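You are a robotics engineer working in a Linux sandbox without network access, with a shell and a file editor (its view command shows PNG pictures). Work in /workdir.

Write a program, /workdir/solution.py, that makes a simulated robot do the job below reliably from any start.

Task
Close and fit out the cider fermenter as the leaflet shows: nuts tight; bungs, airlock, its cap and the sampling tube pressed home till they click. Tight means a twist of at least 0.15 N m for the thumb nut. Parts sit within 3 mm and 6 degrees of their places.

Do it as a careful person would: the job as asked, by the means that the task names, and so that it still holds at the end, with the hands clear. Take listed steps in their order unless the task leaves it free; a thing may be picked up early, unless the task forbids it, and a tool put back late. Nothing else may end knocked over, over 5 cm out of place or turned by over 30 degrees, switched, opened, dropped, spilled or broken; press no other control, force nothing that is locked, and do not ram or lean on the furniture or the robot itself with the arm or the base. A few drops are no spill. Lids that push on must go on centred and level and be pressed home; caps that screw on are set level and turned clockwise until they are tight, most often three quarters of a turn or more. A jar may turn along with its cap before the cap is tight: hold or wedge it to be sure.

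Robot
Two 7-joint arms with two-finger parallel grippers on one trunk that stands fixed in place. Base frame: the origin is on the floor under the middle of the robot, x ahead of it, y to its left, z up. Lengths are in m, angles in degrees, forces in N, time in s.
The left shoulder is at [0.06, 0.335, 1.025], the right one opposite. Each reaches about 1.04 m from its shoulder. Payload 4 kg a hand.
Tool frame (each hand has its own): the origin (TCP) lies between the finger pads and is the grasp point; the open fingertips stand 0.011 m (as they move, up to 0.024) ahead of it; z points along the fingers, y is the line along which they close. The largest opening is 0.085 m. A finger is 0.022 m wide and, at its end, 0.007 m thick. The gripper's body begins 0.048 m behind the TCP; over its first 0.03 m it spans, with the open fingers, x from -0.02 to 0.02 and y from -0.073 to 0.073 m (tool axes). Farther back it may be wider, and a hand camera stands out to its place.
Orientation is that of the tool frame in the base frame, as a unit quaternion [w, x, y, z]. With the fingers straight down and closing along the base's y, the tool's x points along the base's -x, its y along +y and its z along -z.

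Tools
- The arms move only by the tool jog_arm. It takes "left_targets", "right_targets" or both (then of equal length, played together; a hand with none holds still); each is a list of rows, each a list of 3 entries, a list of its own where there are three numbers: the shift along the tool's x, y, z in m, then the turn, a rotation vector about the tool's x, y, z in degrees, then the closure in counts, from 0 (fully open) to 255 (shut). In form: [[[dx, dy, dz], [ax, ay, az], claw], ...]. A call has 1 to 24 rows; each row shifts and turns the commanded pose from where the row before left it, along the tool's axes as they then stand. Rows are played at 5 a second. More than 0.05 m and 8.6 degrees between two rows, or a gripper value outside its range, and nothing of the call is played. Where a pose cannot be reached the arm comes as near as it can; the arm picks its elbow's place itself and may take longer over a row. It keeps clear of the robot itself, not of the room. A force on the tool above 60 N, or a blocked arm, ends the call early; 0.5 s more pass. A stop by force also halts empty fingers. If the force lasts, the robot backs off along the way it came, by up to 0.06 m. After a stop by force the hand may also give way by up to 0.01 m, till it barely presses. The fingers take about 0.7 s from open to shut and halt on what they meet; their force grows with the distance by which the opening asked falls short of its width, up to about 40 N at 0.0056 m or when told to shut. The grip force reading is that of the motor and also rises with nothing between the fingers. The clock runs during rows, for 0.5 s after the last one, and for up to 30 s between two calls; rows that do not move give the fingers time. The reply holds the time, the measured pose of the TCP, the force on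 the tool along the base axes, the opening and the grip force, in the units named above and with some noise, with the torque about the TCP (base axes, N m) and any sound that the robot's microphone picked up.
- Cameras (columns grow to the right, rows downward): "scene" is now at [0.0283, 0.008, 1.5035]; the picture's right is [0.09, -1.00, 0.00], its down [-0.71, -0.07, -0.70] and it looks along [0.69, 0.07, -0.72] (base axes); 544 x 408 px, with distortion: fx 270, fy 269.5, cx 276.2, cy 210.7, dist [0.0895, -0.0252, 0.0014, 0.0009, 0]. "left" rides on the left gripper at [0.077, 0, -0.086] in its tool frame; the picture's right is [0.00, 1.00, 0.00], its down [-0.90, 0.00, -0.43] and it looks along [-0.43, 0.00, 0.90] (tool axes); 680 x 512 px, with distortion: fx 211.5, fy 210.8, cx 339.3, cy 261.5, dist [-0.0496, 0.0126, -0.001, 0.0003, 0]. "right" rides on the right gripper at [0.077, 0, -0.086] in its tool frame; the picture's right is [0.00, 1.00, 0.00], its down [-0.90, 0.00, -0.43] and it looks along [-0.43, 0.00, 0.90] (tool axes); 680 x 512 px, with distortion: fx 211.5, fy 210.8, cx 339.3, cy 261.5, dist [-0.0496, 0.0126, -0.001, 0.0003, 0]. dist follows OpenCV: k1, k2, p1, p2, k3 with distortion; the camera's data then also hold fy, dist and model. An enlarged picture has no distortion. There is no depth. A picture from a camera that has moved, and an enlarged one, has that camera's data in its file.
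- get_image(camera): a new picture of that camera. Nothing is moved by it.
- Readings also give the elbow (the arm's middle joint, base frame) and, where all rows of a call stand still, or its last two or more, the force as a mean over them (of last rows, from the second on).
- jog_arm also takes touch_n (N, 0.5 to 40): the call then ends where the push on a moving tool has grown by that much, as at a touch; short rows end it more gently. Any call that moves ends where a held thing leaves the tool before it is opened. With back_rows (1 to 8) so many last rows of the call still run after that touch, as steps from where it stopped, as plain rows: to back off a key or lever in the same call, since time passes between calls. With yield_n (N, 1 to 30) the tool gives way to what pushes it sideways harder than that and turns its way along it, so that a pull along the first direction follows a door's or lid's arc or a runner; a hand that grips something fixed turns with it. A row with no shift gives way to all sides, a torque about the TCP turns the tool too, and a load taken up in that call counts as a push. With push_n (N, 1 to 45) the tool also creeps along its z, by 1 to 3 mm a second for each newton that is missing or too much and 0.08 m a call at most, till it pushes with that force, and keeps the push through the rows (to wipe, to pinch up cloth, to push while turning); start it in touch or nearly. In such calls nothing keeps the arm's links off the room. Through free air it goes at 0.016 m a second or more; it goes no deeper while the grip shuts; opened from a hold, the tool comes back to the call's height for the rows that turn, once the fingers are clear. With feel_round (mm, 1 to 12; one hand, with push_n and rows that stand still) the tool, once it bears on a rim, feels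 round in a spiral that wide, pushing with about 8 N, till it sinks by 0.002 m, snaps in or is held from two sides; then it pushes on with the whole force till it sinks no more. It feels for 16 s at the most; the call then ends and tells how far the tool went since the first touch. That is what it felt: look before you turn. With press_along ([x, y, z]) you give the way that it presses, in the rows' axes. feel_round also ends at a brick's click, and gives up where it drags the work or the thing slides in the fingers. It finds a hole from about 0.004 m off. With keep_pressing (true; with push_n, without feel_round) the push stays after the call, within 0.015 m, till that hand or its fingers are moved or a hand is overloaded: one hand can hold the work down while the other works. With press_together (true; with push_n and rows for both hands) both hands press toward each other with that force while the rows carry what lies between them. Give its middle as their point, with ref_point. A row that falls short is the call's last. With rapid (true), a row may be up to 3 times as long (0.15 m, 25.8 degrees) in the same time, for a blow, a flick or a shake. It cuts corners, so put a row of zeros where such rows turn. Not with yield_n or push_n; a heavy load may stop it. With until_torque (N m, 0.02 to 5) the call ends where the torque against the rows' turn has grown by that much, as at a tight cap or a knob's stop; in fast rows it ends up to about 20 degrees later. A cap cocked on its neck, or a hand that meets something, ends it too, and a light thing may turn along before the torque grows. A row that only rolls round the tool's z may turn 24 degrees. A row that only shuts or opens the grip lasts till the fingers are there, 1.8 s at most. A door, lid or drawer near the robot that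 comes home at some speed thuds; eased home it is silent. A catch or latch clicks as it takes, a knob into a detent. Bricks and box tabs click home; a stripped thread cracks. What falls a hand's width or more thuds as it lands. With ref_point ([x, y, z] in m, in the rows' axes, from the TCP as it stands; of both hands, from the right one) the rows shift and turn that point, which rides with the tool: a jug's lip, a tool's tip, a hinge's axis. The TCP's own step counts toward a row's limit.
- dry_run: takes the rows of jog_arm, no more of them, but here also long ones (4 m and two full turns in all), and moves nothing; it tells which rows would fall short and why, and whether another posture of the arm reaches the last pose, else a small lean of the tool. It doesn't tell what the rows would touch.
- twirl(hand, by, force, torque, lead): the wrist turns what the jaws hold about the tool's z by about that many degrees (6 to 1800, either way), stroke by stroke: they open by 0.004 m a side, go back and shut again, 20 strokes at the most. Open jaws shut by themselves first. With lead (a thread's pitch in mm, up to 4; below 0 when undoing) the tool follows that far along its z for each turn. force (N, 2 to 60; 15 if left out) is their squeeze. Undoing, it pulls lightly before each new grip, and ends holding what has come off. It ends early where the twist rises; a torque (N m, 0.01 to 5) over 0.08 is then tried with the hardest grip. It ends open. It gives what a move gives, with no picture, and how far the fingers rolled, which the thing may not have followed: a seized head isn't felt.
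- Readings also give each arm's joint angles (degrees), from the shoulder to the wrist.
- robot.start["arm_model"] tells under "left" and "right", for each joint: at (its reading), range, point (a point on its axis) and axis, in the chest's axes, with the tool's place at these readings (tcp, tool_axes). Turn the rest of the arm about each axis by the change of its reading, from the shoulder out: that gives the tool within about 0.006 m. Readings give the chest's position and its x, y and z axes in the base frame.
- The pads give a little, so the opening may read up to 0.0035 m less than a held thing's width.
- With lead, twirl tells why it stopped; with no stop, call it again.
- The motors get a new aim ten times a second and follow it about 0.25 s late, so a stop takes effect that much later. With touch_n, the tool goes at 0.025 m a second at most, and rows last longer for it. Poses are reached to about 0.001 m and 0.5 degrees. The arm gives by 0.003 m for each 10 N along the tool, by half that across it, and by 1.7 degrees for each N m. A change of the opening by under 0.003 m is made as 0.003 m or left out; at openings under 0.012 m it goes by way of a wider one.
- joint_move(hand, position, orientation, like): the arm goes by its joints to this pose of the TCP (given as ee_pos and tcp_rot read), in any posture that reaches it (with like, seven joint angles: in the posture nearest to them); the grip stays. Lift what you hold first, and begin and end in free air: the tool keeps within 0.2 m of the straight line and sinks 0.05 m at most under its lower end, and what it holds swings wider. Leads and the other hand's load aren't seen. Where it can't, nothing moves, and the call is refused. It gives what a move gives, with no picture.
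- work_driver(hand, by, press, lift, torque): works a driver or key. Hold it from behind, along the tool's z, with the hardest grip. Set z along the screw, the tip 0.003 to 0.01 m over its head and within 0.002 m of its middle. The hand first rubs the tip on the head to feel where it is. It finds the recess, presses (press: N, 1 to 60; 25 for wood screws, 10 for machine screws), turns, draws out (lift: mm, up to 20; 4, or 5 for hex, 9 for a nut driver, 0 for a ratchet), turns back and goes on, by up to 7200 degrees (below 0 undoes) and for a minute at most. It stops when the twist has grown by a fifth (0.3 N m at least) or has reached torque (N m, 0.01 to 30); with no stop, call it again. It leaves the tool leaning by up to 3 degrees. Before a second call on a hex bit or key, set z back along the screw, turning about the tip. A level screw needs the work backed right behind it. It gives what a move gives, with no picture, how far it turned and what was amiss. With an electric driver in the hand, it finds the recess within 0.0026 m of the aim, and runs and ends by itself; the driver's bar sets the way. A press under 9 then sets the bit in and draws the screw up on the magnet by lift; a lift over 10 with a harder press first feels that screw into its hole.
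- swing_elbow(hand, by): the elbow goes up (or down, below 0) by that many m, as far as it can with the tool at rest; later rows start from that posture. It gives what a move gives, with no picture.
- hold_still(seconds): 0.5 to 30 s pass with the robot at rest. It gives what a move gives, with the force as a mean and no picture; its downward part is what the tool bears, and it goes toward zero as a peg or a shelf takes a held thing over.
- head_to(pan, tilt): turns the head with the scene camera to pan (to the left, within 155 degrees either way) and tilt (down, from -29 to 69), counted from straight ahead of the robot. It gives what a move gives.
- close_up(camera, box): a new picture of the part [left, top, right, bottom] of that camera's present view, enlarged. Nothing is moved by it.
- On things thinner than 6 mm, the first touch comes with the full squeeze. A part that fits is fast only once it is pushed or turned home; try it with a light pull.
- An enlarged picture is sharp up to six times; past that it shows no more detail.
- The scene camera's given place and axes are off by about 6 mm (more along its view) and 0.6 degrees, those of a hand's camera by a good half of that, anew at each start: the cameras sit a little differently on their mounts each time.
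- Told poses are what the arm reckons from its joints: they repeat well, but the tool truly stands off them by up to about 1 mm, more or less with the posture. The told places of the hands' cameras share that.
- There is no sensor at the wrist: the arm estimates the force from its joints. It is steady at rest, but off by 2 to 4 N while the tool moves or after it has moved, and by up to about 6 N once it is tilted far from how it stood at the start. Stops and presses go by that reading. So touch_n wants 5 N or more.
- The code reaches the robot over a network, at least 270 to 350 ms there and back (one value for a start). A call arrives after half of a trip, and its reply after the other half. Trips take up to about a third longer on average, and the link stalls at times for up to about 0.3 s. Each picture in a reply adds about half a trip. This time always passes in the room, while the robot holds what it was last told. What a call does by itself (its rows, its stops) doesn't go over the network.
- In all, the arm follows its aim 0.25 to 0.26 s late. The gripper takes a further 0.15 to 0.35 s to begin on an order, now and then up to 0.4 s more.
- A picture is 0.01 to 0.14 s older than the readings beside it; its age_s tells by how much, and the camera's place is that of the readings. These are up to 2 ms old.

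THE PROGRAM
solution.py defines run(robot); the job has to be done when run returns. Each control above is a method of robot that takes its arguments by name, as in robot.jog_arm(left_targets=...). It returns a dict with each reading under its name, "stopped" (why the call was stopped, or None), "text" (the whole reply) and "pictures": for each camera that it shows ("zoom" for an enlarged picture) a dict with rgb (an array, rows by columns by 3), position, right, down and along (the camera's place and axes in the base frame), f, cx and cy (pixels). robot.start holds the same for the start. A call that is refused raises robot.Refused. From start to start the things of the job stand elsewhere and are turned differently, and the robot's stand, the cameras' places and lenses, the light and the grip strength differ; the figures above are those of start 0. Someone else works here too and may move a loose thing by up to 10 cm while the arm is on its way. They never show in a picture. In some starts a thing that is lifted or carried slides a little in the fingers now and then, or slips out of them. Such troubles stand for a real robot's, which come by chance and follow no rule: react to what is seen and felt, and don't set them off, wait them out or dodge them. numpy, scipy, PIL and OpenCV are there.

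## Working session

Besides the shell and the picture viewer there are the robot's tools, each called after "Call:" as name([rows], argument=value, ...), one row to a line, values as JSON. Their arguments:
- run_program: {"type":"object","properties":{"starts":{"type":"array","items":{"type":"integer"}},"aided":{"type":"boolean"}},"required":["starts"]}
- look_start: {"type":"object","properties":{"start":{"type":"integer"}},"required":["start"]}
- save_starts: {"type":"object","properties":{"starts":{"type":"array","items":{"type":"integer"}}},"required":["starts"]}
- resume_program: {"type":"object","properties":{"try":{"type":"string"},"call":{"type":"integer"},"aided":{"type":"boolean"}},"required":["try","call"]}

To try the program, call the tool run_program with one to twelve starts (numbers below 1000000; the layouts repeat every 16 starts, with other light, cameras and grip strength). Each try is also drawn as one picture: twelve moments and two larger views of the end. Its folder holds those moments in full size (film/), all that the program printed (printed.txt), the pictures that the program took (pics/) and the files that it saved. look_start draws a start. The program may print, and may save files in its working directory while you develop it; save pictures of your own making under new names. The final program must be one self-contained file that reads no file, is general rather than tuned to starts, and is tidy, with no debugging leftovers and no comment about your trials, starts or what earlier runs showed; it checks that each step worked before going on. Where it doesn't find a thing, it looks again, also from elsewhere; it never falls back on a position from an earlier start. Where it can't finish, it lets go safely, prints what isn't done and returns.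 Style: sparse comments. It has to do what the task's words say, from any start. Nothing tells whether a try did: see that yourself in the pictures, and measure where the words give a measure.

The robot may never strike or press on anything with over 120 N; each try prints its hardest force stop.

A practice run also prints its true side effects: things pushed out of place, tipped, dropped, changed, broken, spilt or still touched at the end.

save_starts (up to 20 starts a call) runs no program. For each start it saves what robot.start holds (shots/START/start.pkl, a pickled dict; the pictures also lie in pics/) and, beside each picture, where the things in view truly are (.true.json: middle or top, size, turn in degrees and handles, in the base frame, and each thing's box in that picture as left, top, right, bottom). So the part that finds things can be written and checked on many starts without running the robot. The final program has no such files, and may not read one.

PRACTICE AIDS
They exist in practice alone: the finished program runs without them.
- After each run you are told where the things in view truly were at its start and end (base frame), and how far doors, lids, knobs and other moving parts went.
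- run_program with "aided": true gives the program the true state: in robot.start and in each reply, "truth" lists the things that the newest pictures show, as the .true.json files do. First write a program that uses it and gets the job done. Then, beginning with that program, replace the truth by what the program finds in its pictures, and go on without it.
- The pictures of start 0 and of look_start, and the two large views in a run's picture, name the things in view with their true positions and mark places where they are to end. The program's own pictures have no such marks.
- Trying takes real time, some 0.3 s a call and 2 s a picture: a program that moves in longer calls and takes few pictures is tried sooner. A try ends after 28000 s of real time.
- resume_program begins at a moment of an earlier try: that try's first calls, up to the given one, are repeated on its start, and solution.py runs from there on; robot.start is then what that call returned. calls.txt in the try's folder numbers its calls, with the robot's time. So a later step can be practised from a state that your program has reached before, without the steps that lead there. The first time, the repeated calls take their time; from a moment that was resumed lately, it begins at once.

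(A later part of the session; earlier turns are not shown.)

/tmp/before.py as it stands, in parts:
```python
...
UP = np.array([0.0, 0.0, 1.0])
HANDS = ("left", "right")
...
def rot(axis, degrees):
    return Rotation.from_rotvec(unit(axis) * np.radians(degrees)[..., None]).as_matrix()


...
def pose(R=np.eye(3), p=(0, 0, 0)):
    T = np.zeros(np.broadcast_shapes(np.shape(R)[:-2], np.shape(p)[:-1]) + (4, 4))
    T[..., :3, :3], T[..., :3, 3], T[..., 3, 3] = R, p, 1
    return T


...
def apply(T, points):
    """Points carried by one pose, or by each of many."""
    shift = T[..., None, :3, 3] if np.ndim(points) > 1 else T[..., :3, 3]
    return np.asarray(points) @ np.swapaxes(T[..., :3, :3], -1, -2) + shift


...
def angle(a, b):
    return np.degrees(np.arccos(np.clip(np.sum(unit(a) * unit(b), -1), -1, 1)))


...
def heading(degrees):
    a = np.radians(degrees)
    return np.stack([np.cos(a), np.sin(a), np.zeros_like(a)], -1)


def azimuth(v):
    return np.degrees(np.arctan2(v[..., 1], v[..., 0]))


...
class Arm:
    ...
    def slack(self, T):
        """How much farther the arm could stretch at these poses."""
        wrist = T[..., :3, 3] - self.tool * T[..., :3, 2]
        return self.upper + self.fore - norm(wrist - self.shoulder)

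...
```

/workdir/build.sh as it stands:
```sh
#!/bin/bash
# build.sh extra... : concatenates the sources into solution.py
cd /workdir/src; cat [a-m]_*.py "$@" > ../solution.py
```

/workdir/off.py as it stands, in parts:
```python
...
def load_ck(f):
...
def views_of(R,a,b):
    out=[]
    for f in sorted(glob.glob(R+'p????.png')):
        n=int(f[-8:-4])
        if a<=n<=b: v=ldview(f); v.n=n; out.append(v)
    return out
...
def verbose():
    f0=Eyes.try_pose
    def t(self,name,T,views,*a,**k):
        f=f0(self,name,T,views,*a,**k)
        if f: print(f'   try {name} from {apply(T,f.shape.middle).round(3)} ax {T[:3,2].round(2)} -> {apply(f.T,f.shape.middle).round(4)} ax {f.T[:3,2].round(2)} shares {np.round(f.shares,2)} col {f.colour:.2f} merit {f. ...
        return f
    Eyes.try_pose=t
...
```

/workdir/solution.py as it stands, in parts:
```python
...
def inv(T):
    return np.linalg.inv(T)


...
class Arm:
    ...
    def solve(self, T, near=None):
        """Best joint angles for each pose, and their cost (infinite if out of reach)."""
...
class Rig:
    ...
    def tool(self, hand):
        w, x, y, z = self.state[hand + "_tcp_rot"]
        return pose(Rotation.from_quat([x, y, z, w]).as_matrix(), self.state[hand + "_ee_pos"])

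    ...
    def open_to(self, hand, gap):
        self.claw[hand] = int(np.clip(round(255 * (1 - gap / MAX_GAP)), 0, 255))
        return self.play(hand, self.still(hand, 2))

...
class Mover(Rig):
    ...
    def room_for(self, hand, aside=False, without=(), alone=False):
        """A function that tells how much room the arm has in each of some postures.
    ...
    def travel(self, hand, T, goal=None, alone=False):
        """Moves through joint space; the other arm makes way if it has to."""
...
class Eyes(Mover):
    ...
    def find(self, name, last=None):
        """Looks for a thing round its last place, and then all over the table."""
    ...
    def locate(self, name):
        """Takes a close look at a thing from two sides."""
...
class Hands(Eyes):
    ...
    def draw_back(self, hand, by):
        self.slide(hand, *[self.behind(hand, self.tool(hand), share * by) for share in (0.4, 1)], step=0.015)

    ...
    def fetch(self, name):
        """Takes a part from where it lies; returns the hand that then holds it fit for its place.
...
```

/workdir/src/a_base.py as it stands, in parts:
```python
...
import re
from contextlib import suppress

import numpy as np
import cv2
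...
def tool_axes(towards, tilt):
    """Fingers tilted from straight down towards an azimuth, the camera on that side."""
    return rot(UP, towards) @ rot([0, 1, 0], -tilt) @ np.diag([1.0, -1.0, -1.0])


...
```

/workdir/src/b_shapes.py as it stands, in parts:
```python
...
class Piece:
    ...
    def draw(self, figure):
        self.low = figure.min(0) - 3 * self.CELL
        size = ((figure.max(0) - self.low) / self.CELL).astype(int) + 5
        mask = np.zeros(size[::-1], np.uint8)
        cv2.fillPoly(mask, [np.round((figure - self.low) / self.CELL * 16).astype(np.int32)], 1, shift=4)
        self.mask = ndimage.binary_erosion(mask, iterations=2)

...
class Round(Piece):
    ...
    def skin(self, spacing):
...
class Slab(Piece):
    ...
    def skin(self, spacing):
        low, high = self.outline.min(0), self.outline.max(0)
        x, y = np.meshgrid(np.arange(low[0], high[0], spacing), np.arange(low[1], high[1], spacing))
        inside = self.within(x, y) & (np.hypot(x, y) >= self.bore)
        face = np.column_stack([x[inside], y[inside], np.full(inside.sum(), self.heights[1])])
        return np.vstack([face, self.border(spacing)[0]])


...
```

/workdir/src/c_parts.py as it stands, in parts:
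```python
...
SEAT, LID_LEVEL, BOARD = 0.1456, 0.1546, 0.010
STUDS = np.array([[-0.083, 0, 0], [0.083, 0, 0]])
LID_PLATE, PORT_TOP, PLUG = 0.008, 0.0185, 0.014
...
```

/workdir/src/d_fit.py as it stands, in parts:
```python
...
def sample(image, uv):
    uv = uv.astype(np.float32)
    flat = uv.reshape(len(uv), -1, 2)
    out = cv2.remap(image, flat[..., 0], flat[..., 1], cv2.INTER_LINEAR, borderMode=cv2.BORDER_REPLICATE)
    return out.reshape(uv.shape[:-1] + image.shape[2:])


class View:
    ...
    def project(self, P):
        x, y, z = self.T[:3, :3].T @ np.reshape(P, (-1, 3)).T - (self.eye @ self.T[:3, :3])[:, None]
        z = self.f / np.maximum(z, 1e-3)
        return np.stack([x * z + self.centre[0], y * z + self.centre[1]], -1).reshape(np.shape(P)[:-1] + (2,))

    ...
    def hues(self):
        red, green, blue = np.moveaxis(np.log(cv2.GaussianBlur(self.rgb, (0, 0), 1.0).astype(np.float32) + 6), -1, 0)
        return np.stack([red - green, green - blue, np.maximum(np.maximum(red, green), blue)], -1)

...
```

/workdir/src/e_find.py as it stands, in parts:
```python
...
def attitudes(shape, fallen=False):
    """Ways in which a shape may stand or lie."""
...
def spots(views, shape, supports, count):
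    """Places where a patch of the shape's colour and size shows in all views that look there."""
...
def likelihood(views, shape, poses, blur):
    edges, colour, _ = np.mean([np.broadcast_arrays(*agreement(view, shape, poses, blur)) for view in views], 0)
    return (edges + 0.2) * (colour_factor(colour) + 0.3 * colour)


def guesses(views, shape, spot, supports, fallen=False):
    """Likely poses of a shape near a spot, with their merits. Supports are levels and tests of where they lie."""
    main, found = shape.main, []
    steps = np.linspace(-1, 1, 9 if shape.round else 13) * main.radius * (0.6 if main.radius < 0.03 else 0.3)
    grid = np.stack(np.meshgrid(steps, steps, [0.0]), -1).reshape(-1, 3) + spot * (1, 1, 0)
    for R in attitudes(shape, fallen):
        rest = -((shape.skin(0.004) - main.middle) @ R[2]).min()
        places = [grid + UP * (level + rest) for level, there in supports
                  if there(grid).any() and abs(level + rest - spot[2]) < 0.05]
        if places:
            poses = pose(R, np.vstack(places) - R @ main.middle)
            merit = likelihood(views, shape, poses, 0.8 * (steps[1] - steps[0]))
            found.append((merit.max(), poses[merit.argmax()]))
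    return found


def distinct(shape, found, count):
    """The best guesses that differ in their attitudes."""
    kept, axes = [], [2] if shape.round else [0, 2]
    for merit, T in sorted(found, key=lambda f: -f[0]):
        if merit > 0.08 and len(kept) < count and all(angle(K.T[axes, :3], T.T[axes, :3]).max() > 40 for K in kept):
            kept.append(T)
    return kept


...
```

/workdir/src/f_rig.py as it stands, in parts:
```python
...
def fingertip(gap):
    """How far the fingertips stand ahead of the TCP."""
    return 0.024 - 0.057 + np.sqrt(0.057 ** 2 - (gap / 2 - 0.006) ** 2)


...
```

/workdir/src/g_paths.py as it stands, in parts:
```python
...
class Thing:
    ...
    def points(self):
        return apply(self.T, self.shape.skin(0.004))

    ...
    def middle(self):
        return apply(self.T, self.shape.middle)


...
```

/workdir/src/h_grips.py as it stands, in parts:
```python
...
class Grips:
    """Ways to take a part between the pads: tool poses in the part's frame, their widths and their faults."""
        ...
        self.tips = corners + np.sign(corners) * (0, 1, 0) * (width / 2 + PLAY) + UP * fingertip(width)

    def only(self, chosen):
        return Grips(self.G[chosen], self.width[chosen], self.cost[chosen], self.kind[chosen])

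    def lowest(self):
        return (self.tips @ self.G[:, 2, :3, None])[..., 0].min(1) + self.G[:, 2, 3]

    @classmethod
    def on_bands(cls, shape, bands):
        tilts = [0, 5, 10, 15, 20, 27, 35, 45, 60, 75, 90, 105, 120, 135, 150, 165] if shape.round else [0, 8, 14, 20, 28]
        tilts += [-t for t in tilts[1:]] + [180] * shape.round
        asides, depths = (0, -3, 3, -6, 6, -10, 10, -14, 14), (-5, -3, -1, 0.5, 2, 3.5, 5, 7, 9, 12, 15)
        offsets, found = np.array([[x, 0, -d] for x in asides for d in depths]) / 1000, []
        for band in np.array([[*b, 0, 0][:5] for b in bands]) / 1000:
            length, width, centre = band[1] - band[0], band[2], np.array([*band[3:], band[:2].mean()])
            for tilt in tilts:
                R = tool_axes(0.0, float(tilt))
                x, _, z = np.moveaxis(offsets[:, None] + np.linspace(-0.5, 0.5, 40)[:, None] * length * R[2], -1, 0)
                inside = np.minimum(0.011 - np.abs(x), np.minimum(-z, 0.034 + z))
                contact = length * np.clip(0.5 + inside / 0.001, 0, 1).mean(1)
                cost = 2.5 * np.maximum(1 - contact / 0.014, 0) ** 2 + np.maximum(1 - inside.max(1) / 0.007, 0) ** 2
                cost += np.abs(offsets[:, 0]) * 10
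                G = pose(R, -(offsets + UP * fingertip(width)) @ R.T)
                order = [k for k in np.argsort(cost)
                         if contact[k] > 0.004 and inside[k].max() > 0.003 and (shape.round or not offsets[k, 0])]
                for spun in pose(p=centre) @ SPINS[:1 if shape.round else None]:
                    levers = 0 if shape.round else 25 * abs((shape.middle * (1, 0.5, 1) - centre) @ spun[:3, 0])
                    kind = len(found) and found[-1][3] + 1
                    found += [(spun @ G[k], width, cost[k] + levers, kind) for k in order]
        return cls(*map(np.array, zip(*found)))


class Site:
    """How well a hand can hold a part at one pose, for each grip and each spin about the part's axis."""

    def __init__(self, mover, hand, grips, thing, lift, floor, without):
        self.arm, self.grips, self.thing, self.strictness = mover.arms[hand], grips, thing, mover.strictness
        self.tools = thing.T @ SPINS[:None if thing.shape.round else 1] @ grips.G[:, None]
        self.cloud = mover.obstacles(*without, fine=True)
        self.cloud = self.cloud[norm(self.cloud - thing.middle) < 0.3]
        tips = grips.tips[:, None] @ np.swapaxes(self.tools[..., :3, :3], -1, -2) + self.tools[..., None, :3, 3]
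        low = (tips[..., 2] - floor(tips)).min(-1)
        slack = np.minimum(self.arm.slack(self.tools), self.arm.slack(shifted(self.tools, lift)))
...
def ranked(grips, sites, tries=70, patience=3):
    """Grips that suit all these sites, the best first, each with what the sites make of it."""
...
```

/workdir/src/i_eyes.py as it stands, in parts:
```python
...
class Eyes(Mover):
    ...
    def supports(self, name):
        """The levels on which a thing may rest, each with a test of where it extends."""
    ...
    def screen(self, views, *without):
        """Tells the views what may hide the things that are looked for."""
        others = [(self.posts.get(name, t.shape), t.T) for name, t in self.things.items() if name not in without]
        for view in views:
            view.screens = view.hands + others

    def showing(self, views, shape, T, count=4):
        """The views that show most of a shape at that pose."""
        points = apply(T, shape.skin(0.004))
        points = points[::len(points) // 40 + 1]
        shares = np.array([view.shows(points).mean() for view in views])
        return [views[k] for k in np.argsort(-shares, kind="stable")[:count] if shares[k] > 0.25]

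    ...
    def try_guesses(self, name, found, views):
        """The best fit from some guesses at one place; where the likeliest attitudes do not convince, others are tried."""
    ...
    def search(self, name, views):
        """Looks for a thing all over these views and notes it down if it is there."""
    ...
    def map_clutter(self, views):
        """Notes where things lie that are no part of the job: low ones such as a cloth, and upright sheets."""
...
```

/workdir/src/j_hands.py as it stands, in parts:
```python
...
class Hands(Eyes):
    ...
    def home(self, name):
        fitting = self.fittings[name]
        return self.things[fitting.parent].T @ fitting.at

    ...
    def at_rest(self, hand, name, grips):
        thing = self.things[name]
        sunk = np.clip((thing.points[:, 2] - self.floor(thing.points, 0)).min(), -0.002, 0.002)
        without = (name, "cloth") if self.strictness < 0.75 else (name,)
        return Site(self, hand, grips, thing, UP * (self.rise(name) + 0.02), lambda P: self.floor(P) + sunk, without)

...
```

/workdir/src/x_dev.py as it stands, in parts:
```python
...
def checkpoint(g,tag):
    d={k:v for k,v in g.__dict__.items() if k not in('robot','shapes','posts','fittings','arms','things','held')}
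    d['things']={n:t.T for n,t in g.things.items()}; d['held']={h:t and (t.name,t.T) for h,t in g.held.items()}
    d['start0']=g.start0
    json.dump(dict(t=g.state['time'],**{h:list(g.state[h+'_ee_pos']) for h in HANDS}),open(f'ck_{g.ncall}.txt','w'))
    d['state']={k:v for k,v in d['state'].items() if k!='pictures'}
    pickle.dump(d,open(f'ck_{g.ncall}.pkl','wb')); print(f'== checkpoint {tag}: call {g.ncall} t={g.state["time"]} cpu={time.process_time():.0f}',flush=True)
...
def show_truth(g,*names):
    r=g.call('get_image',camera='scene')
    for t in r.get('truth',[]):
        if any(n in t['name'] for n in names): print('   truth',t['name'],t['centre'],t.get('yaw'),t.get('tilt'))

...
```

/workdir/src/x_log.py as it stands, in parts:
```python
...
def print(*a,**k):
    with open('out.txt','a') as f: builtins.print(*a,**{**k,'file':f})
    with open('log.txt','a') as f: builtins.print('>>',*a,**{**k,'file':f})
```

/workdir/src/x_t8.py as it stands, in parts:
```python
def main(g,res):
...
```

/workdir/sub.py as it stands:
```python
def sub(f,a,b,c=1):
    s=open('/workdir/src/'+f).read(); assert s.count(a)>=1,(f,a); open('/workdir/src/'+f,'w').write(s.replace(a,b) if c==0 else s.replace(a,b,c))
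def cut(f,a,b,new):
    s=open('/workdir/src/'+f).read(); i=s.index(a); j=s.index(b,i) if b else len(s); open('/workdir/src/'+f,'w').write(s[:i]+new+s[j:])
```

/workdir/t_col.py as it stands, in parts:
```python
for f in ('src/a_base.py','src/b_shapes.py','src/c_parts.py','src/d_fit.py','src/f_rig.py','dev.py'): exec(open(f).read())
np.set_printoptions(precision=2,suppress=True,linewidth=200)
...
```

View /tmp/a.png

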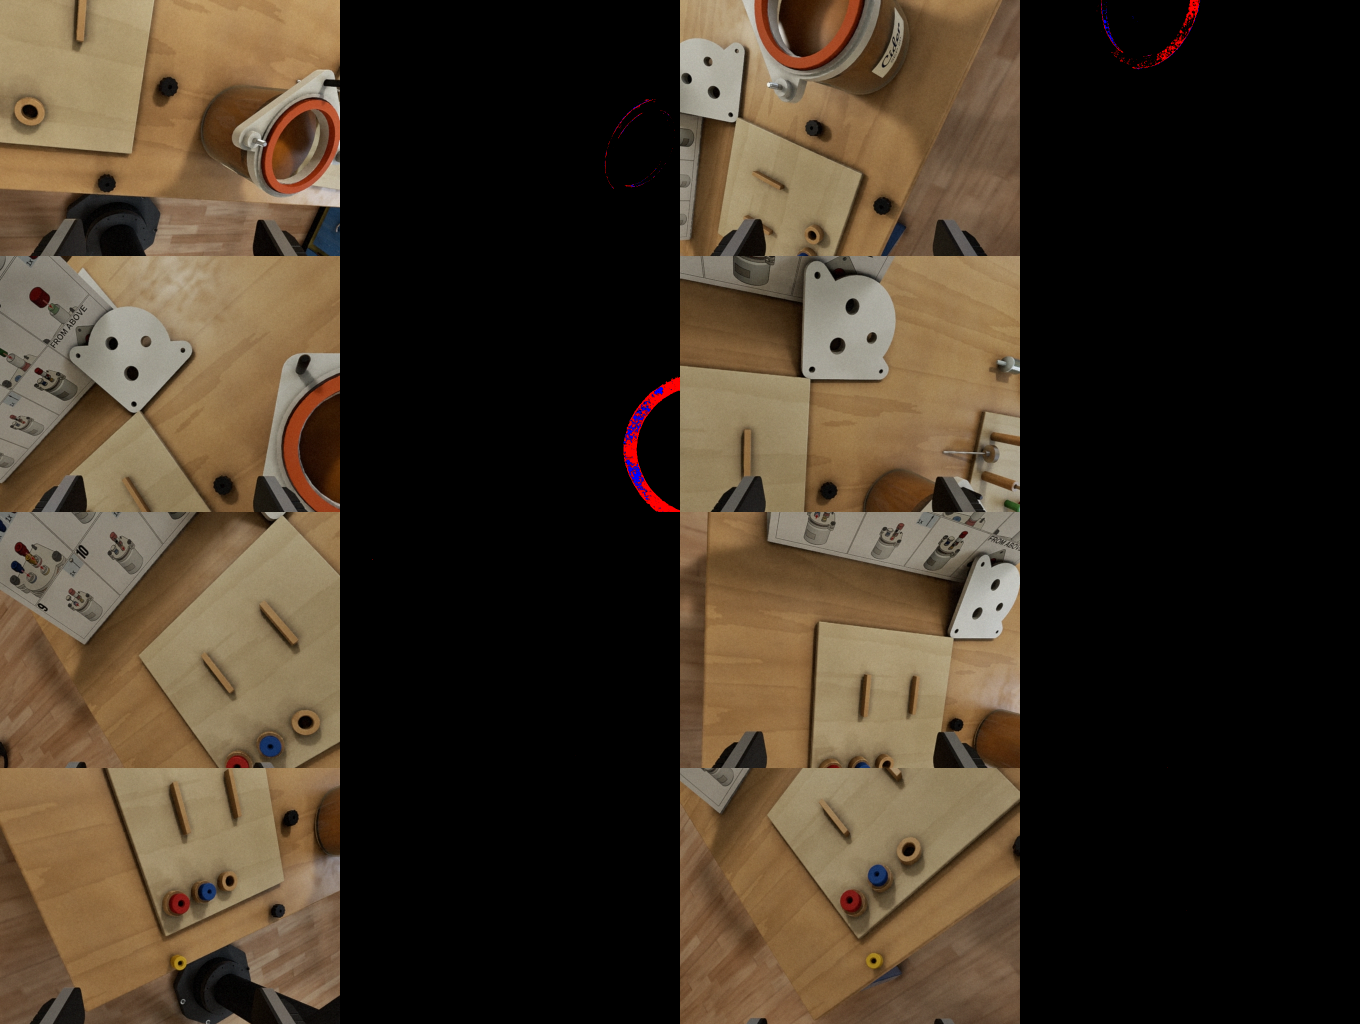

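```bash
cd /workdir && cat > t_flip.py <<'EOF'
from off import *
R='runs/033_start220/'
g=load_ck(R+'ck_251.pkl'); jar=g.things['jar']
V=views_of(R,137,251)
P=apply(jar.T,np.array([[x,y,SEAT] for x,y in ((0.012,0.072),(-0.012,0.072),(0.02,0.07),(-0.02,0.07),(0.07,0.02),(-0.07,0.02),(0.072,0.015),(-0.072,0.015))]))
for h in HANDS: g.whites[h]=np.median([sample(v.hues(),v.project(P)[None])[0] for v in V[2:8] if v.camera==h],(0,1))
print(g.whites)
V=V[8:24]
for v in V: v.white=g.whites[v.camera]
g.things={'jar':jar}; g.things['seal ring']=Thing('seal ring',g.shapes['seal ring'],g.home('seal ring')); g.fitted=['seal ring']
for name in g.PLAINEST_FIRST:
    if name=='seal ring': continue
    t0=time.time(); f=g.search(name,V); print(name, f and (round(f.merit,2),g.things[name].middle.round(3),round(angle(f.T[:3,2],UP))), round(time.time()-t0,1))
g.map_clutter(V); print({k:(v.min(0),v.max(0)) for k,v in g.clutter.items()})
d=pickle.load(open(R+'ck_251.pkl','rb')); d.update(things={n:t.T for n,t in g.things.items()},whites=g.whites,clutter=g.clutter,fitted=g.fitted,disturbed=False,strictness=1.0)
pickle.dump(d,open('/workdir/bak/flip220.pkl','wb'))
if 'lid' in g.things:
    t=g.things['lid']; cv2.imwrite('/tmp/a.png',np.hstack([draw(v,[(t.shape,t.T)]) for v in V if v.n in [V[10].n,V[11].n]]))
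EOF
./py t_flip.py
```

```text
{'scene': array([0.0326, 0.0721, 5.2523], dtype=float32), 'right': array([0.0438, 0.0836, 5.2948], dtype=float32), 'left': array([0.0177, 0.0693, 5.2287], dtype=float32)}
lid board (np.float64(0.74), array([0.711, 0.335, 0.751]), 0) 2.7
airlock board (np.float64(0.75), array([ 0.693, -0.306,  0.778]), 0) 2.6
lid None 7.7
red bung (np.float64(0.75), array([0.611, 0.437, 0.764]), 1) 1.9
blue bung (np.float64(0.72), array([0.614, 0.385, 0.764]), 1) 1.9
yellow bung (np.float64(0.68), array([0.52 , 0.461, 0.754]), 0) 1.6
airlock cap (np.float64(0.8), array([ 0.607, -0.374,  0.761]), 1) 1.8
bell (np.float64(0.71), array([ 0.624, -0.311,  0.766]), 0) 1.2
first nut (np.float64(0.73), array([0.683, 0.161, 0.748]), 1) 2.1
second nut (np.float64(0.76), array([0.526, 0.226, 0.748]), 1) 1.9
sampling tube (np.float64(0.58), array([ 0.697, -0.211,  0.811]), 0) 1.7
airlock body (np.float64(0.6), array([ 0.94 , -0.211,  0.756]), 91) 2.4
thermometer (np.float64(0.53), array([ 0.75 , -0.14 ,  0.757]), 76) 10.9
{'cloth': (array([ 0.768 , -0.618 ,  0.7443]), array([ 1.068 , -0.276 ,  0.7923])), 'sheet': (array([0.852 , 0.072 , 0.7453]), array([1.152 , 0.588 , 1.0903]))}
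```

```bash
cd /workdir && cat > t_flip2.py <<'EOF'
from off import *
R='runs/033_start220/'
g=load_ck('bak/flip220.pkl')
V=views_of(R,137,251)[8:24]
for v in V: v.white=g.whites[v.camera]
name='lid'; sh=g.shapes[name]; g.screen(V); print(g.lifted)
print(np.round(spots(V,sh,g.supports(name),3),3))
verbose(); f=g.search(name,V)
spot=np.array([0.92,0.165,0.764]); near=g.showing(V,sh,pose(p=spot-sh.main.middle),3); print([v.n for v in near])
F=guesses(near,sh,spot,g.supports(name),True)
for m,T in sorted(F,key=lambda f:-f[0])[:6]: print(round(m,3),apply(T,sh.middle).round(3),azimuth(T[:3,0]).round(),T[2,2])
f=g.try_guesses(name,F,V)
T=f.T if f else max(F,key=lambda f:f[0])[1]
cv2.imwrite('/tmp/a.png',np.hstack([draw(v,[(sh,T)]) for v in near]))
EOF
./py t_flip2.py
```

```text
{'lid', 'seal ring'}
[[ 0.911  0.154  0.753]
 [ 0.98   0.458  0.77 ]
 [ 0.901 -0.436  0.768]]
   try lid from [0.916 0.163 0.755] ax [-0.  0. -1.] -> [0.9218 0.1656 0.7466] ax [ 0.06  0.08 -0.99] shares [0.2  0.23 0.3  0.25 0.24 0.26] col 0.89 merit 0.25
   try lid from [0.916 0.163 0.772] ax [0. 0. 1.] -> [0.9197 0.1691 0.7606] ax [-0.07 -0.07  0.99] shares [0.15 0.21 0.19 0.18 0.23 0.29] col 0.90 merit 0.19
   try lid from [0.931 0.159 0.755] ax [ 0. -0. -1.] -> [0.9349 0.1573 0.7413] ax [ 0.01 -0.01 -1.  ] shares [0.11 0.14 0.15 0.12 0.17 0.16] col 0.94 merit 0.14
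   try lid from [0.911 0.154 0.772] ax [-0. -0. -1.] -> [0.9167 0.156  0.7602] ax [ 0.17  0.01 -0.98] shares [0.2  0.19 0.23 0.22 0.21 0.25] col 0.85 merit 0.21
   try lid from [0.926 0.168 0.755] ax [ 0.  0. -1.] -> [0.9269 0.1673 0.762 ] ax [ 0.21  0.05 -0.98] shares [0.16 0.15 0.19 0.17 0.16 0.2 ] col 0.89 merit 0.17
   try lid from [0.995 0.434 0.755] ax [-0.  0. -1.] -> [0.9989 0.4437 0.7492] ax [ 0.02  0.04 -1.  ] shares [0.18 0.17 0.29 0.17] col 0.94 merit 0.20
   try lid from [0.995 0.429 0.755] ax [-0. -0. -1.] -> [1.0008 0.4257 0.7453] ax [-0.03 -0.   -1.  ] shares [0.15 0.19 0.23 0.22] col 0.95 merit 0.19
   try lid from [0.999 0.434 0.755] ax [0. 0. 1.] -> [1.0036 0.4381 0.7532] ax [-0.01 -0.12  0.99] shares [0.14 0.14 0.15 0.13] col 0.93 merit 0.14
   try lid from [1.004 0.463 0.755] ax [ 0. -0. -1.] -> [1.0093 0.4696 0.7492] ax [-0.01 -0.03 -1.  ] shares [0.11 0.12 0.14 0.15] col 0.95 merit 0.13
   try lid from [1.    0.429 0.755] ax [0. 0. 1.] -> [0.998 0.432 0.753] ax [0.08 0.08 0.99] shares [0.12 0.1  0.16 0.1 ] col 0.90 merit 0.12
   try lid from [ 0.891 -0.426  0.772] ax [ 0. -0. -1.] -> [ 0.8965 -0.4292  0.7649] ax [ 0.02  0.04 -1.  ] shares [0.18 0.12 0.18 0.21 0.15] col 0.28 merit 0.12
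   try lid from [ 0.887 -0.431  0.772] ax [0. 0. 1.] -> [ 0.8857 -0.4362  0.7699] ax [-0.  0.  1.] shares [0.2  0.14 0.15 0.18] col 0.27 merit 0.12
   try lid from [ 0.877 -0.431  0.77 ] ax [-0. -0. -1.] -> [ 0.875  -0.4241  0.7758] ax [ 0.09 -0.04 -1.  ] shares [0.18 0.08 0.14 0.13] col 0.24 merit 0.09
   try lid from [ 0.896 -0.416  0.77 ] ax [-0.  0. -1.] -> [ 0.8983 -0.4123  0.7555] ax [ 0.11 -0.14 -0.98] shares [0.23 0.11 0.18 0.14 0.23] col 0.19 merit 0.08
[162, 179, 181]
1.255 [0.92  0.165 0.755] -132.0 -1.0
1.217 [0.915 0.165 0.755] -126.0 -1.0000000000000002
1.041 [0.915 0.165 0.772] 54.0 1.0
1.027 [0.915 0.17  0.755] -120.0 -0.9999999999999999
1.011 [0.915 0.165 0.772] 48.0 0.9999999999999999
1.008 [0.92  0.17  0.755] -138.0 -1.0
   try lid from [0.92  0.165 0.755] ax [-0.  0. -1.] -> [0.9227 0.1655 0.7439] ax [ 0.09 -0.   -1.  ] shares [0.2  0.26 0.35 0.28 0.41 0.23] col 0.88 merit 0.28
   try lid from [0.915 0.165 0.772] ax [0. 0. 1.] -> [0.9204 0.1664 0.76  ] ax [-0.17 -0.03  0.98] shares [0.16 0.23 0.28 0.22 0.33 0.3 ] col 0.90 merit 0.24
   try lid from [0.93  0.16  0.755] ax [ 0. -0. -1.] -> [0.9322 0.1608 0.7488] ax [ 0.04  0.06 -1.  ] shares [0.13 0.14 0.14 0.13 0.16 0.2 ] col 0.94 merit 0.14
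   try lid from [0.915 0.155 0.772] ax [-0. -0. -1.] -> [0.9211 0.1554 0.7615] ax [ 0.24  0.06 -0.97] shares [0.26 0.21 0.27 0.25 0.23 0.25] col 0.89 merit 0.25
   try lid from [0.925 0.17  0.755] ax [ 0.  0. -1.] -> [0.923  0.1671 0.7649] ax [ 0.2   0.03 -0.98] shares [0.17 0.09 0.2  0.14 0.16 0.17] col 0.90 merit 0.15
```

View /tmp/a.png

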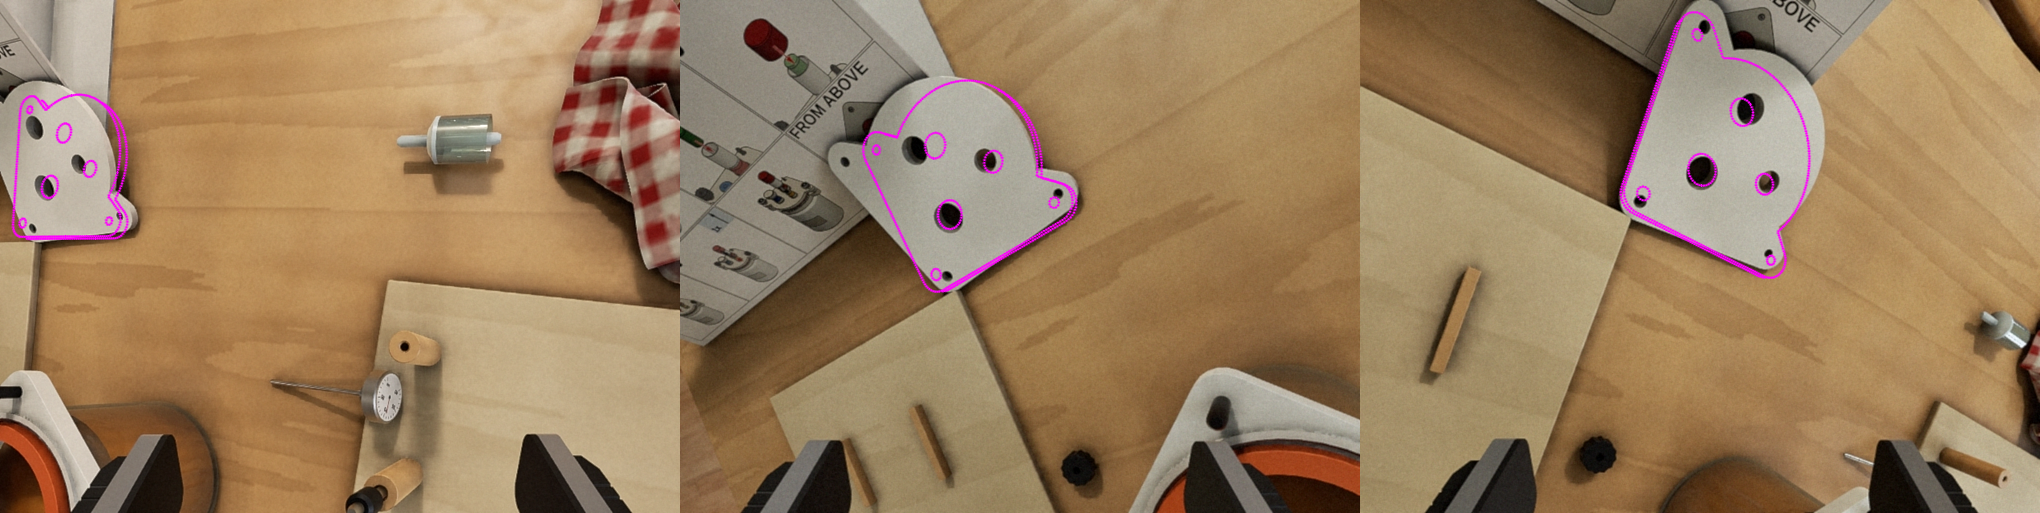

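```bash
cd /workdir && cat > /tmp/e2.py <<'EOF'
from sub import *
cut('e_find.py','def guesses(','def distinct(','''def guesses(views, shape, spot, supports, fallen=False):
    """Likely poses of a shape near a spot, with their merits. Supports are levels and tests of where they lie."""
    main = shape.main
    steps = np.linspace(-1, 1, 9 if shape.round else 13) * main.radius * (0.6 if main.radius < 0.03 else 0.3)
    grid = np.stack(np.meshgrid(steps, steps, [0.0]), -1).reshape(-1, 3) + spot * (1, 1, 0)

    def placed(turns):
        for R in turns:
            rest = -((shape.skin(0.004) - main.middle) @ R[2]).min()
            places = [grid + UP * (level + rest) for level, there in supports
                      if there(grid).any() and abs(level + rest - spot[2]) < 0.05]
            if places:
                poses = pose(R, np.vstack(places) - R @ main.middle)
                merit = likelihood(views, shape, poses, 0.8 * (steps[1] - steps[0]))
                yield merit.max(), poses[merit.argmax()]

    found = list(placed(attitudes(shape, fallen)))
    if fallen and not shape.round:
        leans = [rot(axis, lean) for lean in (10.0, 20.0, 32.0, 45.0) for axis in heading(np.arange(0, 360, 22.5))]
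        found += placed([R @ T[:3, :3] for T in distinct(shape, found, 4) for R in leans])
    return found


''')
EOF
PYTHONPATH=/workdir python3 /tmp/e2.py; time ./py t_flip2.py
```

```text
{'lid', 'seal ring'}
[[ 0.911  0.154  0.753]
 [ 0.98   0.458  0.77 ]
 [ 0.901 -0.436  0.768]]
   try lid from [0.918 0.163 0.767] ax [ 0.34  0.   -0.94] -> [0.9201 0.1671 0.7644] ax [ 0.41  0.06 -0.91] shares [0.75 0.78 0.89 0.84 0.62 0.78] col 0.95 merit 0.79
   try lid from [0.914 0.163 0.777] ax [-0.34  0.    0.94] -> [0.9157 0.1665 0.7739] ax [-0.41 -0.06  0.91] shares [0.4  0.42 0.48 0.41 0.4  0.61] col 0.93 merit 0.44
   try lid from [0.917 0.154 0.759] ax [ 0.17 -0.   -0.98] -> [0.9189 0.1538 0.7615] ax [ 0.27  0.   -0.96] shares [0.21 0.18 0.15 0.2  0.21 0.34] col 0.90 merit 0.20
   try lid from [0.931 0.159 0.755] ax [ 0. -0. -1.] -> [0.9349 0.1573 0.7413] ax [ 0.01 -0.01 -1.  ] shares [0.11 0.14 0.15 0.12 0.17 0.16] col 0.94 merit 0.14
[162, 179, 181]
1.392 [0.921 0.165 0.76 ] -132.0 -0.9848077530122081
1.368 [0.922 0.165 0.766] -130.0 -0.9396926207859083
1.359 [0.921 0.165 0.759] -132.0 -0.9848077530122081
1.351 [0.921 0.164 0.76 ] -132.0 -0.9848077530122081
1.298 [0.915 0.164 0.76 ] -132.0 -0.9848077530122081
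1.277 [0.915 0.164 0.759] -132.0 -0.9848077530122081
   try lid from [0.921 0.165 0.76 ] ax [ 0.16 -0.07 -0.98] -> [0.9201 0.1671 0.7645] ax [ 0.41  0.06 -0.91] shares [0.84 0.76 0.78 0.89 0.6  0.75] col 0.95 merit 0.78
   try lid from [0.913 0.165 0.777] ax [-0.34  0.    0.94] -> [0.9157 0.1665 0.7739] ax [-0.41 -0.06  0.91] shares [0.4  0.42 0.48 0.41 0.4  0.61] col 0.93 merit 0.44
   try lid from [0.916 0.156 0.76 ] ax [ 0.16  0.07 -0.98] -> [0.9243 0.1429 0.7469] ax [ 0.2   0.09 -0.98] shares [0.2  0.16 0.26 0.15 0.27 0.28] col 0.90 merit 0.21
   try lid from [0.931 0.155 0.764] ax [ 0.17 -0.   -0.98] -> [0.9338 0.1583 0.7593] ax [ 0.2   0.12 -0.97] shares [0.19 0.19 0.14 0.17 0.21] col 0.95 merit 0.18
real	0m13.662s
user	0m13.475s
sys	0m0.192s
```

View /tmp/a.png

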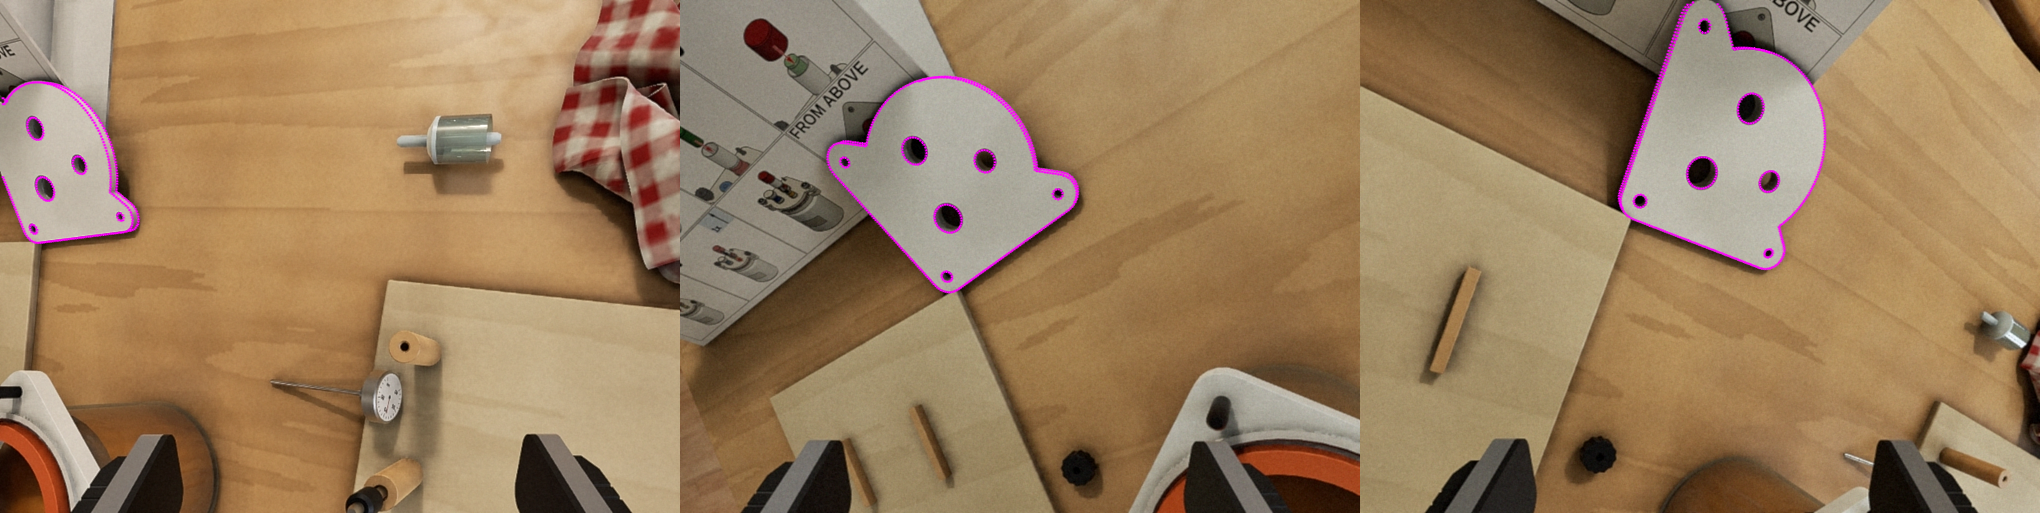

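```bash
cd /workdir && cat > /tmp/e3.py <<'EOF'
from sub import *
sub('h_grips.py','''

class Site:''','''
    @classmethod
    def on_ears(cls):
        """Grips across the lid's tapering ears, which only the leading edges of the pads bear on."""
        found, width = [], 0.0345
        for (stud, inward), tilt, roll in product(zip(STUDS, (22.0, 158.0)), np.arange(5, 180, 10.0), (0.0, 180.0)):
            R = tool_axes(inward, tilt) @ rot(UP, roll)
            x, _, z = heading(inward) @ R
            for inset in (0.009, 0.005, 0.002):
                edge = np.array([np.sign(x) * (0.011 - inset * (z > abs(x))), 0, fingertip(width) - inset * (z <= abs(x))])
                G = pose(R, stud + 0.005 * heading(inward) + UP * LID_PLATE / 2 - R @ edge)
                found.append((G, width, 1 - inset / 0.009 + abs(x), len(found) // 3))
        return cls(*map(np.array, zip(*found)))


class Site:''')
sub('a_base.py','from contextlib import suppress\n','from contextlib import suppress\nfrom itertools import product\n')
EOF
PYTHONPATH=/workdir python3 /tmp/e3.py; ./py t_flip.py | grep "^lid"; cat > t_flip3.py <<'EOF'
from off import *
g=load_ck('bak/flip220.pkl'); name='lid'; T=g.things[name].T
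print(apply(T,STUDS))
grips=Grips.on_ears()
for hand in HANDS:
    site=g.at_rest(hand,name,grips); print(hand,np.isfinite(site.cost).sum())
    for cost,k,(rest,) in ranked(grips,[site],tries=40,patience=40): print('  ',round(cost,2),k,k%3,rest[1][:3,3],'tilt',round(angle(rest[1][:3,2],-UP)),'to lid',round(angle(grips.G[k][:3,2],UP)),rest[2].round())
EOF
./py t_flip3.py
```

```text
lid board (np.float64(0.74), array([0.711, 0.335, 0.751]), 0) 2.8
lid (np.float64(0.79), array([0.92 , 0.167, 0.764]), 155) 12.4
[[0.9712 0.2237 0.8013]
 [0.8819 0.0924 0.7527]]
left 0
right 0
```

```bash
cd /workdir && cat >> t_flip3.py <<'EOF'
S=g.clutter['sheet']; S=S[S[:,2]<0.75]
im=np.full((700,700,3),255,np.uint8)
def px(P): return [(int((0.45-p[1])*1200),int((1.2-p[0])*1200)) for p in P]
for c,P in (((0,0,255),S),((0,160,0),g.things['lid'].points),((160,0,0),g.things['lid board'].points[::3]),((0,0,0),g.things['jar'].points[::5])):
    for u in px(P): cv2.circle(im,u,1,c,-1)
cv2.imwrite('/tmp/a.png',im)
tools=T@grips.G
tips=grips.tips@np.swapaxes(tools[:,:3,:3],-1,-2)+tools[:,None,:3,3]
low=tips[...,2].min(1)-g.table
for k in range(len(tools)):
    if tools[k,0,3]<0.93 and tools[k,2,2]<0 and k%6<3: print(k,k%3,'tilt',round(angle(tools[k,:3,2],-UP)),'to lid',round(angle(grips.G[k][:3,2],UP)),'az',round(azimuth(tools[k,:3,2])),'low',round(low[k]*1000,1),'slack',[round(g.arms[h].slack(tools[k])*1000) for h in HANDS], 'y.z',tools[k,2,1].round(2))
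print((g.things['lid'].points[:,2]-g.table).min())
EOF
./py t_flip3.py
```

```text
[[0.9712 0.2237 0.8013]
 [0.8819 0.0924 0.7527]]
left 0
right 0
168 0 tilt 85 to lid 75 az 71 low -13.5 slack [-201, -34] y.z -0.38
169 1 tilt 85 to lid 75 az 71 low -17.2 slack [-204, -36] y.z -0.38
170 2 tilt 85 to lid 75 az 71 low -20.0 slack [-206, -38] y.z -0.38
174 0 tilt 76 to lid 65 az 67 low -13.2 slack [-165, -4] y.z -0.38
175 1 tilt 76 to lid 65 az 67 low -16.8 slack [-168, -5] y.z -0.38
176 2 tilt 76 to lid 65 az 67 low -19.4 slack [-170, -7] y.z -0.38
180 0 tilt 67 to lid 55 az 63 low -12.5 slack [-130, 17] y.z -0.38
181 1 tilt 67 to lid 55 az 63 low -15.8 slack [-132, 16] y.z -0.38
182 2 tilt 67 to lid 55 az 63 low -18.3 slack [-134, 15] y.z -0.38
186 0 tilt 58 to lid 45 az 58 low -11.4 slack [-96, 27] y.z -0.38
187 1 tilt 58 to lid 45 az 58 low -14.4 slack [-98, 27] y.z -0.38
188 2 tilt 58 to lid 45 az 58 low -16.7 slack [-100, 27] y.z -0.38
192 0 tilt 49 to lid 35 az 52 low -21.8 slack [-70, 20] y.z -0.38
193 1 tilt 49 to lid 35 az 52 low -19.2 slack [-70, 23] y.z -0.38
194 2 tilt 49 to lid 35 az 52 low -17.3 slack [-69, 25] y.z -0.38
198 0 tilt 41 to lid 25 az 44 low -20.0 slack [-43, 9] y.z -0.38
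199 1 tilt 41 to lid 25 az 44 low -17.0 slack [-43, 12] y.z -0.38
200 2 tilt 41 to lid 25 az 44 low -14.8 slack [-42, 14] y.z -0.38
204 0 tilt 33 to lid 15 az 34 low -17.7 slack [-22, -12] y.z -0.38
205 1 tilt 33 to lid 15 az 34 low -14.4 slack [-21, -10] y.z -0.38
206 2 tilt 33 to lid 15 az 34 low -11.8 slack [-20, -9] y.z -0.38
210 0 tilt 27 to lid 5 az 18 low -14.9 slack [-7, -43] y.z -0.38
211 1 tilt 27 to lid 5 az 18 low -11.3 slack [-5, -41] y.z -0.38
212 2 tilt 27 to lid 5 az 18 low -8.6 slack [-4, -40] y.z -0.38
-0.0006974026940506084
```

View /tmp/a.png

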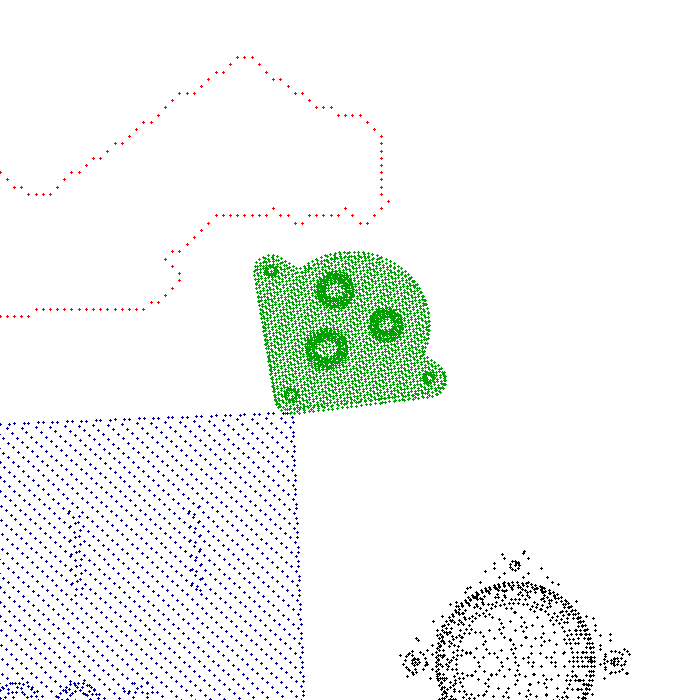

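```bash
cd /workdir && cat > /tmp/e4.py <<'EOF'
from sub import *
cut('h_grips.py','    def on_ears(cls):','class Site:','''    def on_ears(cls):
        """Grips across the tapering ears of a lid that lies on its collars; only the pads' leading edges bear on them."""
        found, width = [], 0.0345
        ways = product(zip(STUDS, (22.0, 158.0)), (0, 10, 45, 55, 65, 75), (0, 10, -10, 20, -20))
        for kind, ((stud, inward), tilt, roll) in enumerate(ways):
            R = rot(heading(inward), 180.0 + roll) @ tool_axes(inward, float(tilt))
            for x, depth in [(11, 9), (11, 6), (11, 3)] if tilt < 30 else [(0, 0), (-3, 0), (-6, 0)]:
                edge = np.array([x / 1000, 0, fingertip(width) - depth / 1000])
                G = pose(R, stud + 0.005 * heading(inward) + UP * LID_PLATE / 2 - R @ edge)
                found.append((G, width, abs(roll) / 15 + len(found) % 3 / 3 + 1 - tilt / 75, kind))
        return cls(*map(np.array, zip(*found)))


''')
EOF
PYTHONPATH=/workdir python3 /tmp/e4.py; sed -i 's/ and k%6<3/ and low[k]>-0.002/' t_flip3.py; ./py t_flip3.py
```

```text
[[0.9712 0.2237 0.8013]
 [0.8819 0.0924 0.7527]]
left 0
right 0
100 1 tilt 10 to lid 20 az 59 low -1.3 slack [-112, -142] y.z 0.05
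101 2 tilt 10 to lid 20 az 59 low 1.7 slack [-112, -142] y.z 0.05
116 2 tilt 19 to lid 22 az 68 low -1.9 slack [-120, -109] y.z 0.05
125 2 tilt 55 to lid 46 az 66 low -0.8 slack [-127, -5] y.z 0.22
129 0 tilt 54 to lid 48 az 74 low -0.7 slack [-168, -40] y.z 0.05
130 1 tilt 54 to lid 48 az 74 low 1.7 slack [-167, -40] y.z 0.05
131 2 tilt 54 to lid 48 az 74 low 4.1 slack [-166, -40] y.z 0.05
140 2 tilt 65 to lid 56 az 69 low -1.2 slack [-153, -7] y.z 0.22
144 0 tilt 64 to lid 57 az 75 low -1.7 slack [-186, -36] y.z 0.05
145 1 tilt 64 to lid 57 az 75 low 1.0 slack [-185, -36] y.z 0.05
146 2 tilt 64 to lid 57 az 75 low 3.7 slack [-184, -36] y.z 0.05
155 2 tilt 75 to lid 65 az 71 low -1.5 slack [-181, -19] y.z 0.22
160 1 tilt 74 to lid 67 az 76 low 0.5 slack [-204, -41] y.z 0.05
161 2 tilt 74 to lid 67 az 76 low 3.4 slack [-203, -41] y.z 0.05
170 2 tilt 85 to lid 75 az 74 low -1.7 slack [-209, -41] y.z 0.22
175 1 tilt 84 to lid 76 az 76 low 0.2 slack [-224, -55] y.z 0.05
176 2 tilt 84 to lid 76 az 76 low 3.2 slack [-223, -54] y.z 0.05
-0.0006974026940506084
```

```bash
cd /workdir
grep checkpoint runs/028_start50/out.txt | head -3; grep checkpoint runs/028_start90/out.txt | head -3; cat > src/x_t9.py <<'EOF'
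def drop_over(g,hand,flip):
    load=g.held[hand]; arm=g.arms[hand]; n=4000
    R=rot(UP,g.dice.uniform(0,360,n))@rot([0,1,0],g.dice.uniform(*flip,n))@rot(UP,g.dice.uniform(0,360,n))
    c=g.things['lid board'].T[:3,3]
    T=pose(R,g.dice.uniform([c[0]+0.0,c[1]-0.13,0.87],[c[0]+0.05,c[1]-0.07,0.93],(n,3))); tools=T@inv(load.T)
    q,cost=arm.solve(tools); cost+=20*(T[:,2,3]-0.87); ks=np.argsort(cost)[:300]; ks=ks[np.isfinite(cost[ks])]; ks=ks[g.room_for(hand,True)(q[ks])>0.02]
    g.travel(hand,tools[ks[0]],q[ks[0]]); p=apply(g.tool(hand)@load.T,load.shape.middle)
    g.open_to(hand,0.08); g.held[hand]=None; g.draw_back(hand,0.1); return p
def main(g,res):
    hand=g.fetch('lid'); p=drop_over(g,hand,(115,130)); show_truth(g,'lid')
    g.find('lid',p); g.locate('lid'); checkpoint(g,'flipped')
    builtins.print(g.things['lid'].T)
EOF
./build.sh x_log.py x_dev.py x_t9.py; python3 -m py_compile solution.py
```

```text
== checkpoint survey: call 51 t=111.3 cpu=59
== checkpoint seal ring: call 83 t=195.3 cpu=64
== checkpoint lid: call 150 t=321.4 cpu=77
== checkpoint survey: call 50 t=114.5 cpu=49
== checkpoint seal ring: call 83 t=200.8 cpu=54
== checkpoint lid: call 150 t=331.6 cpu=67
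```

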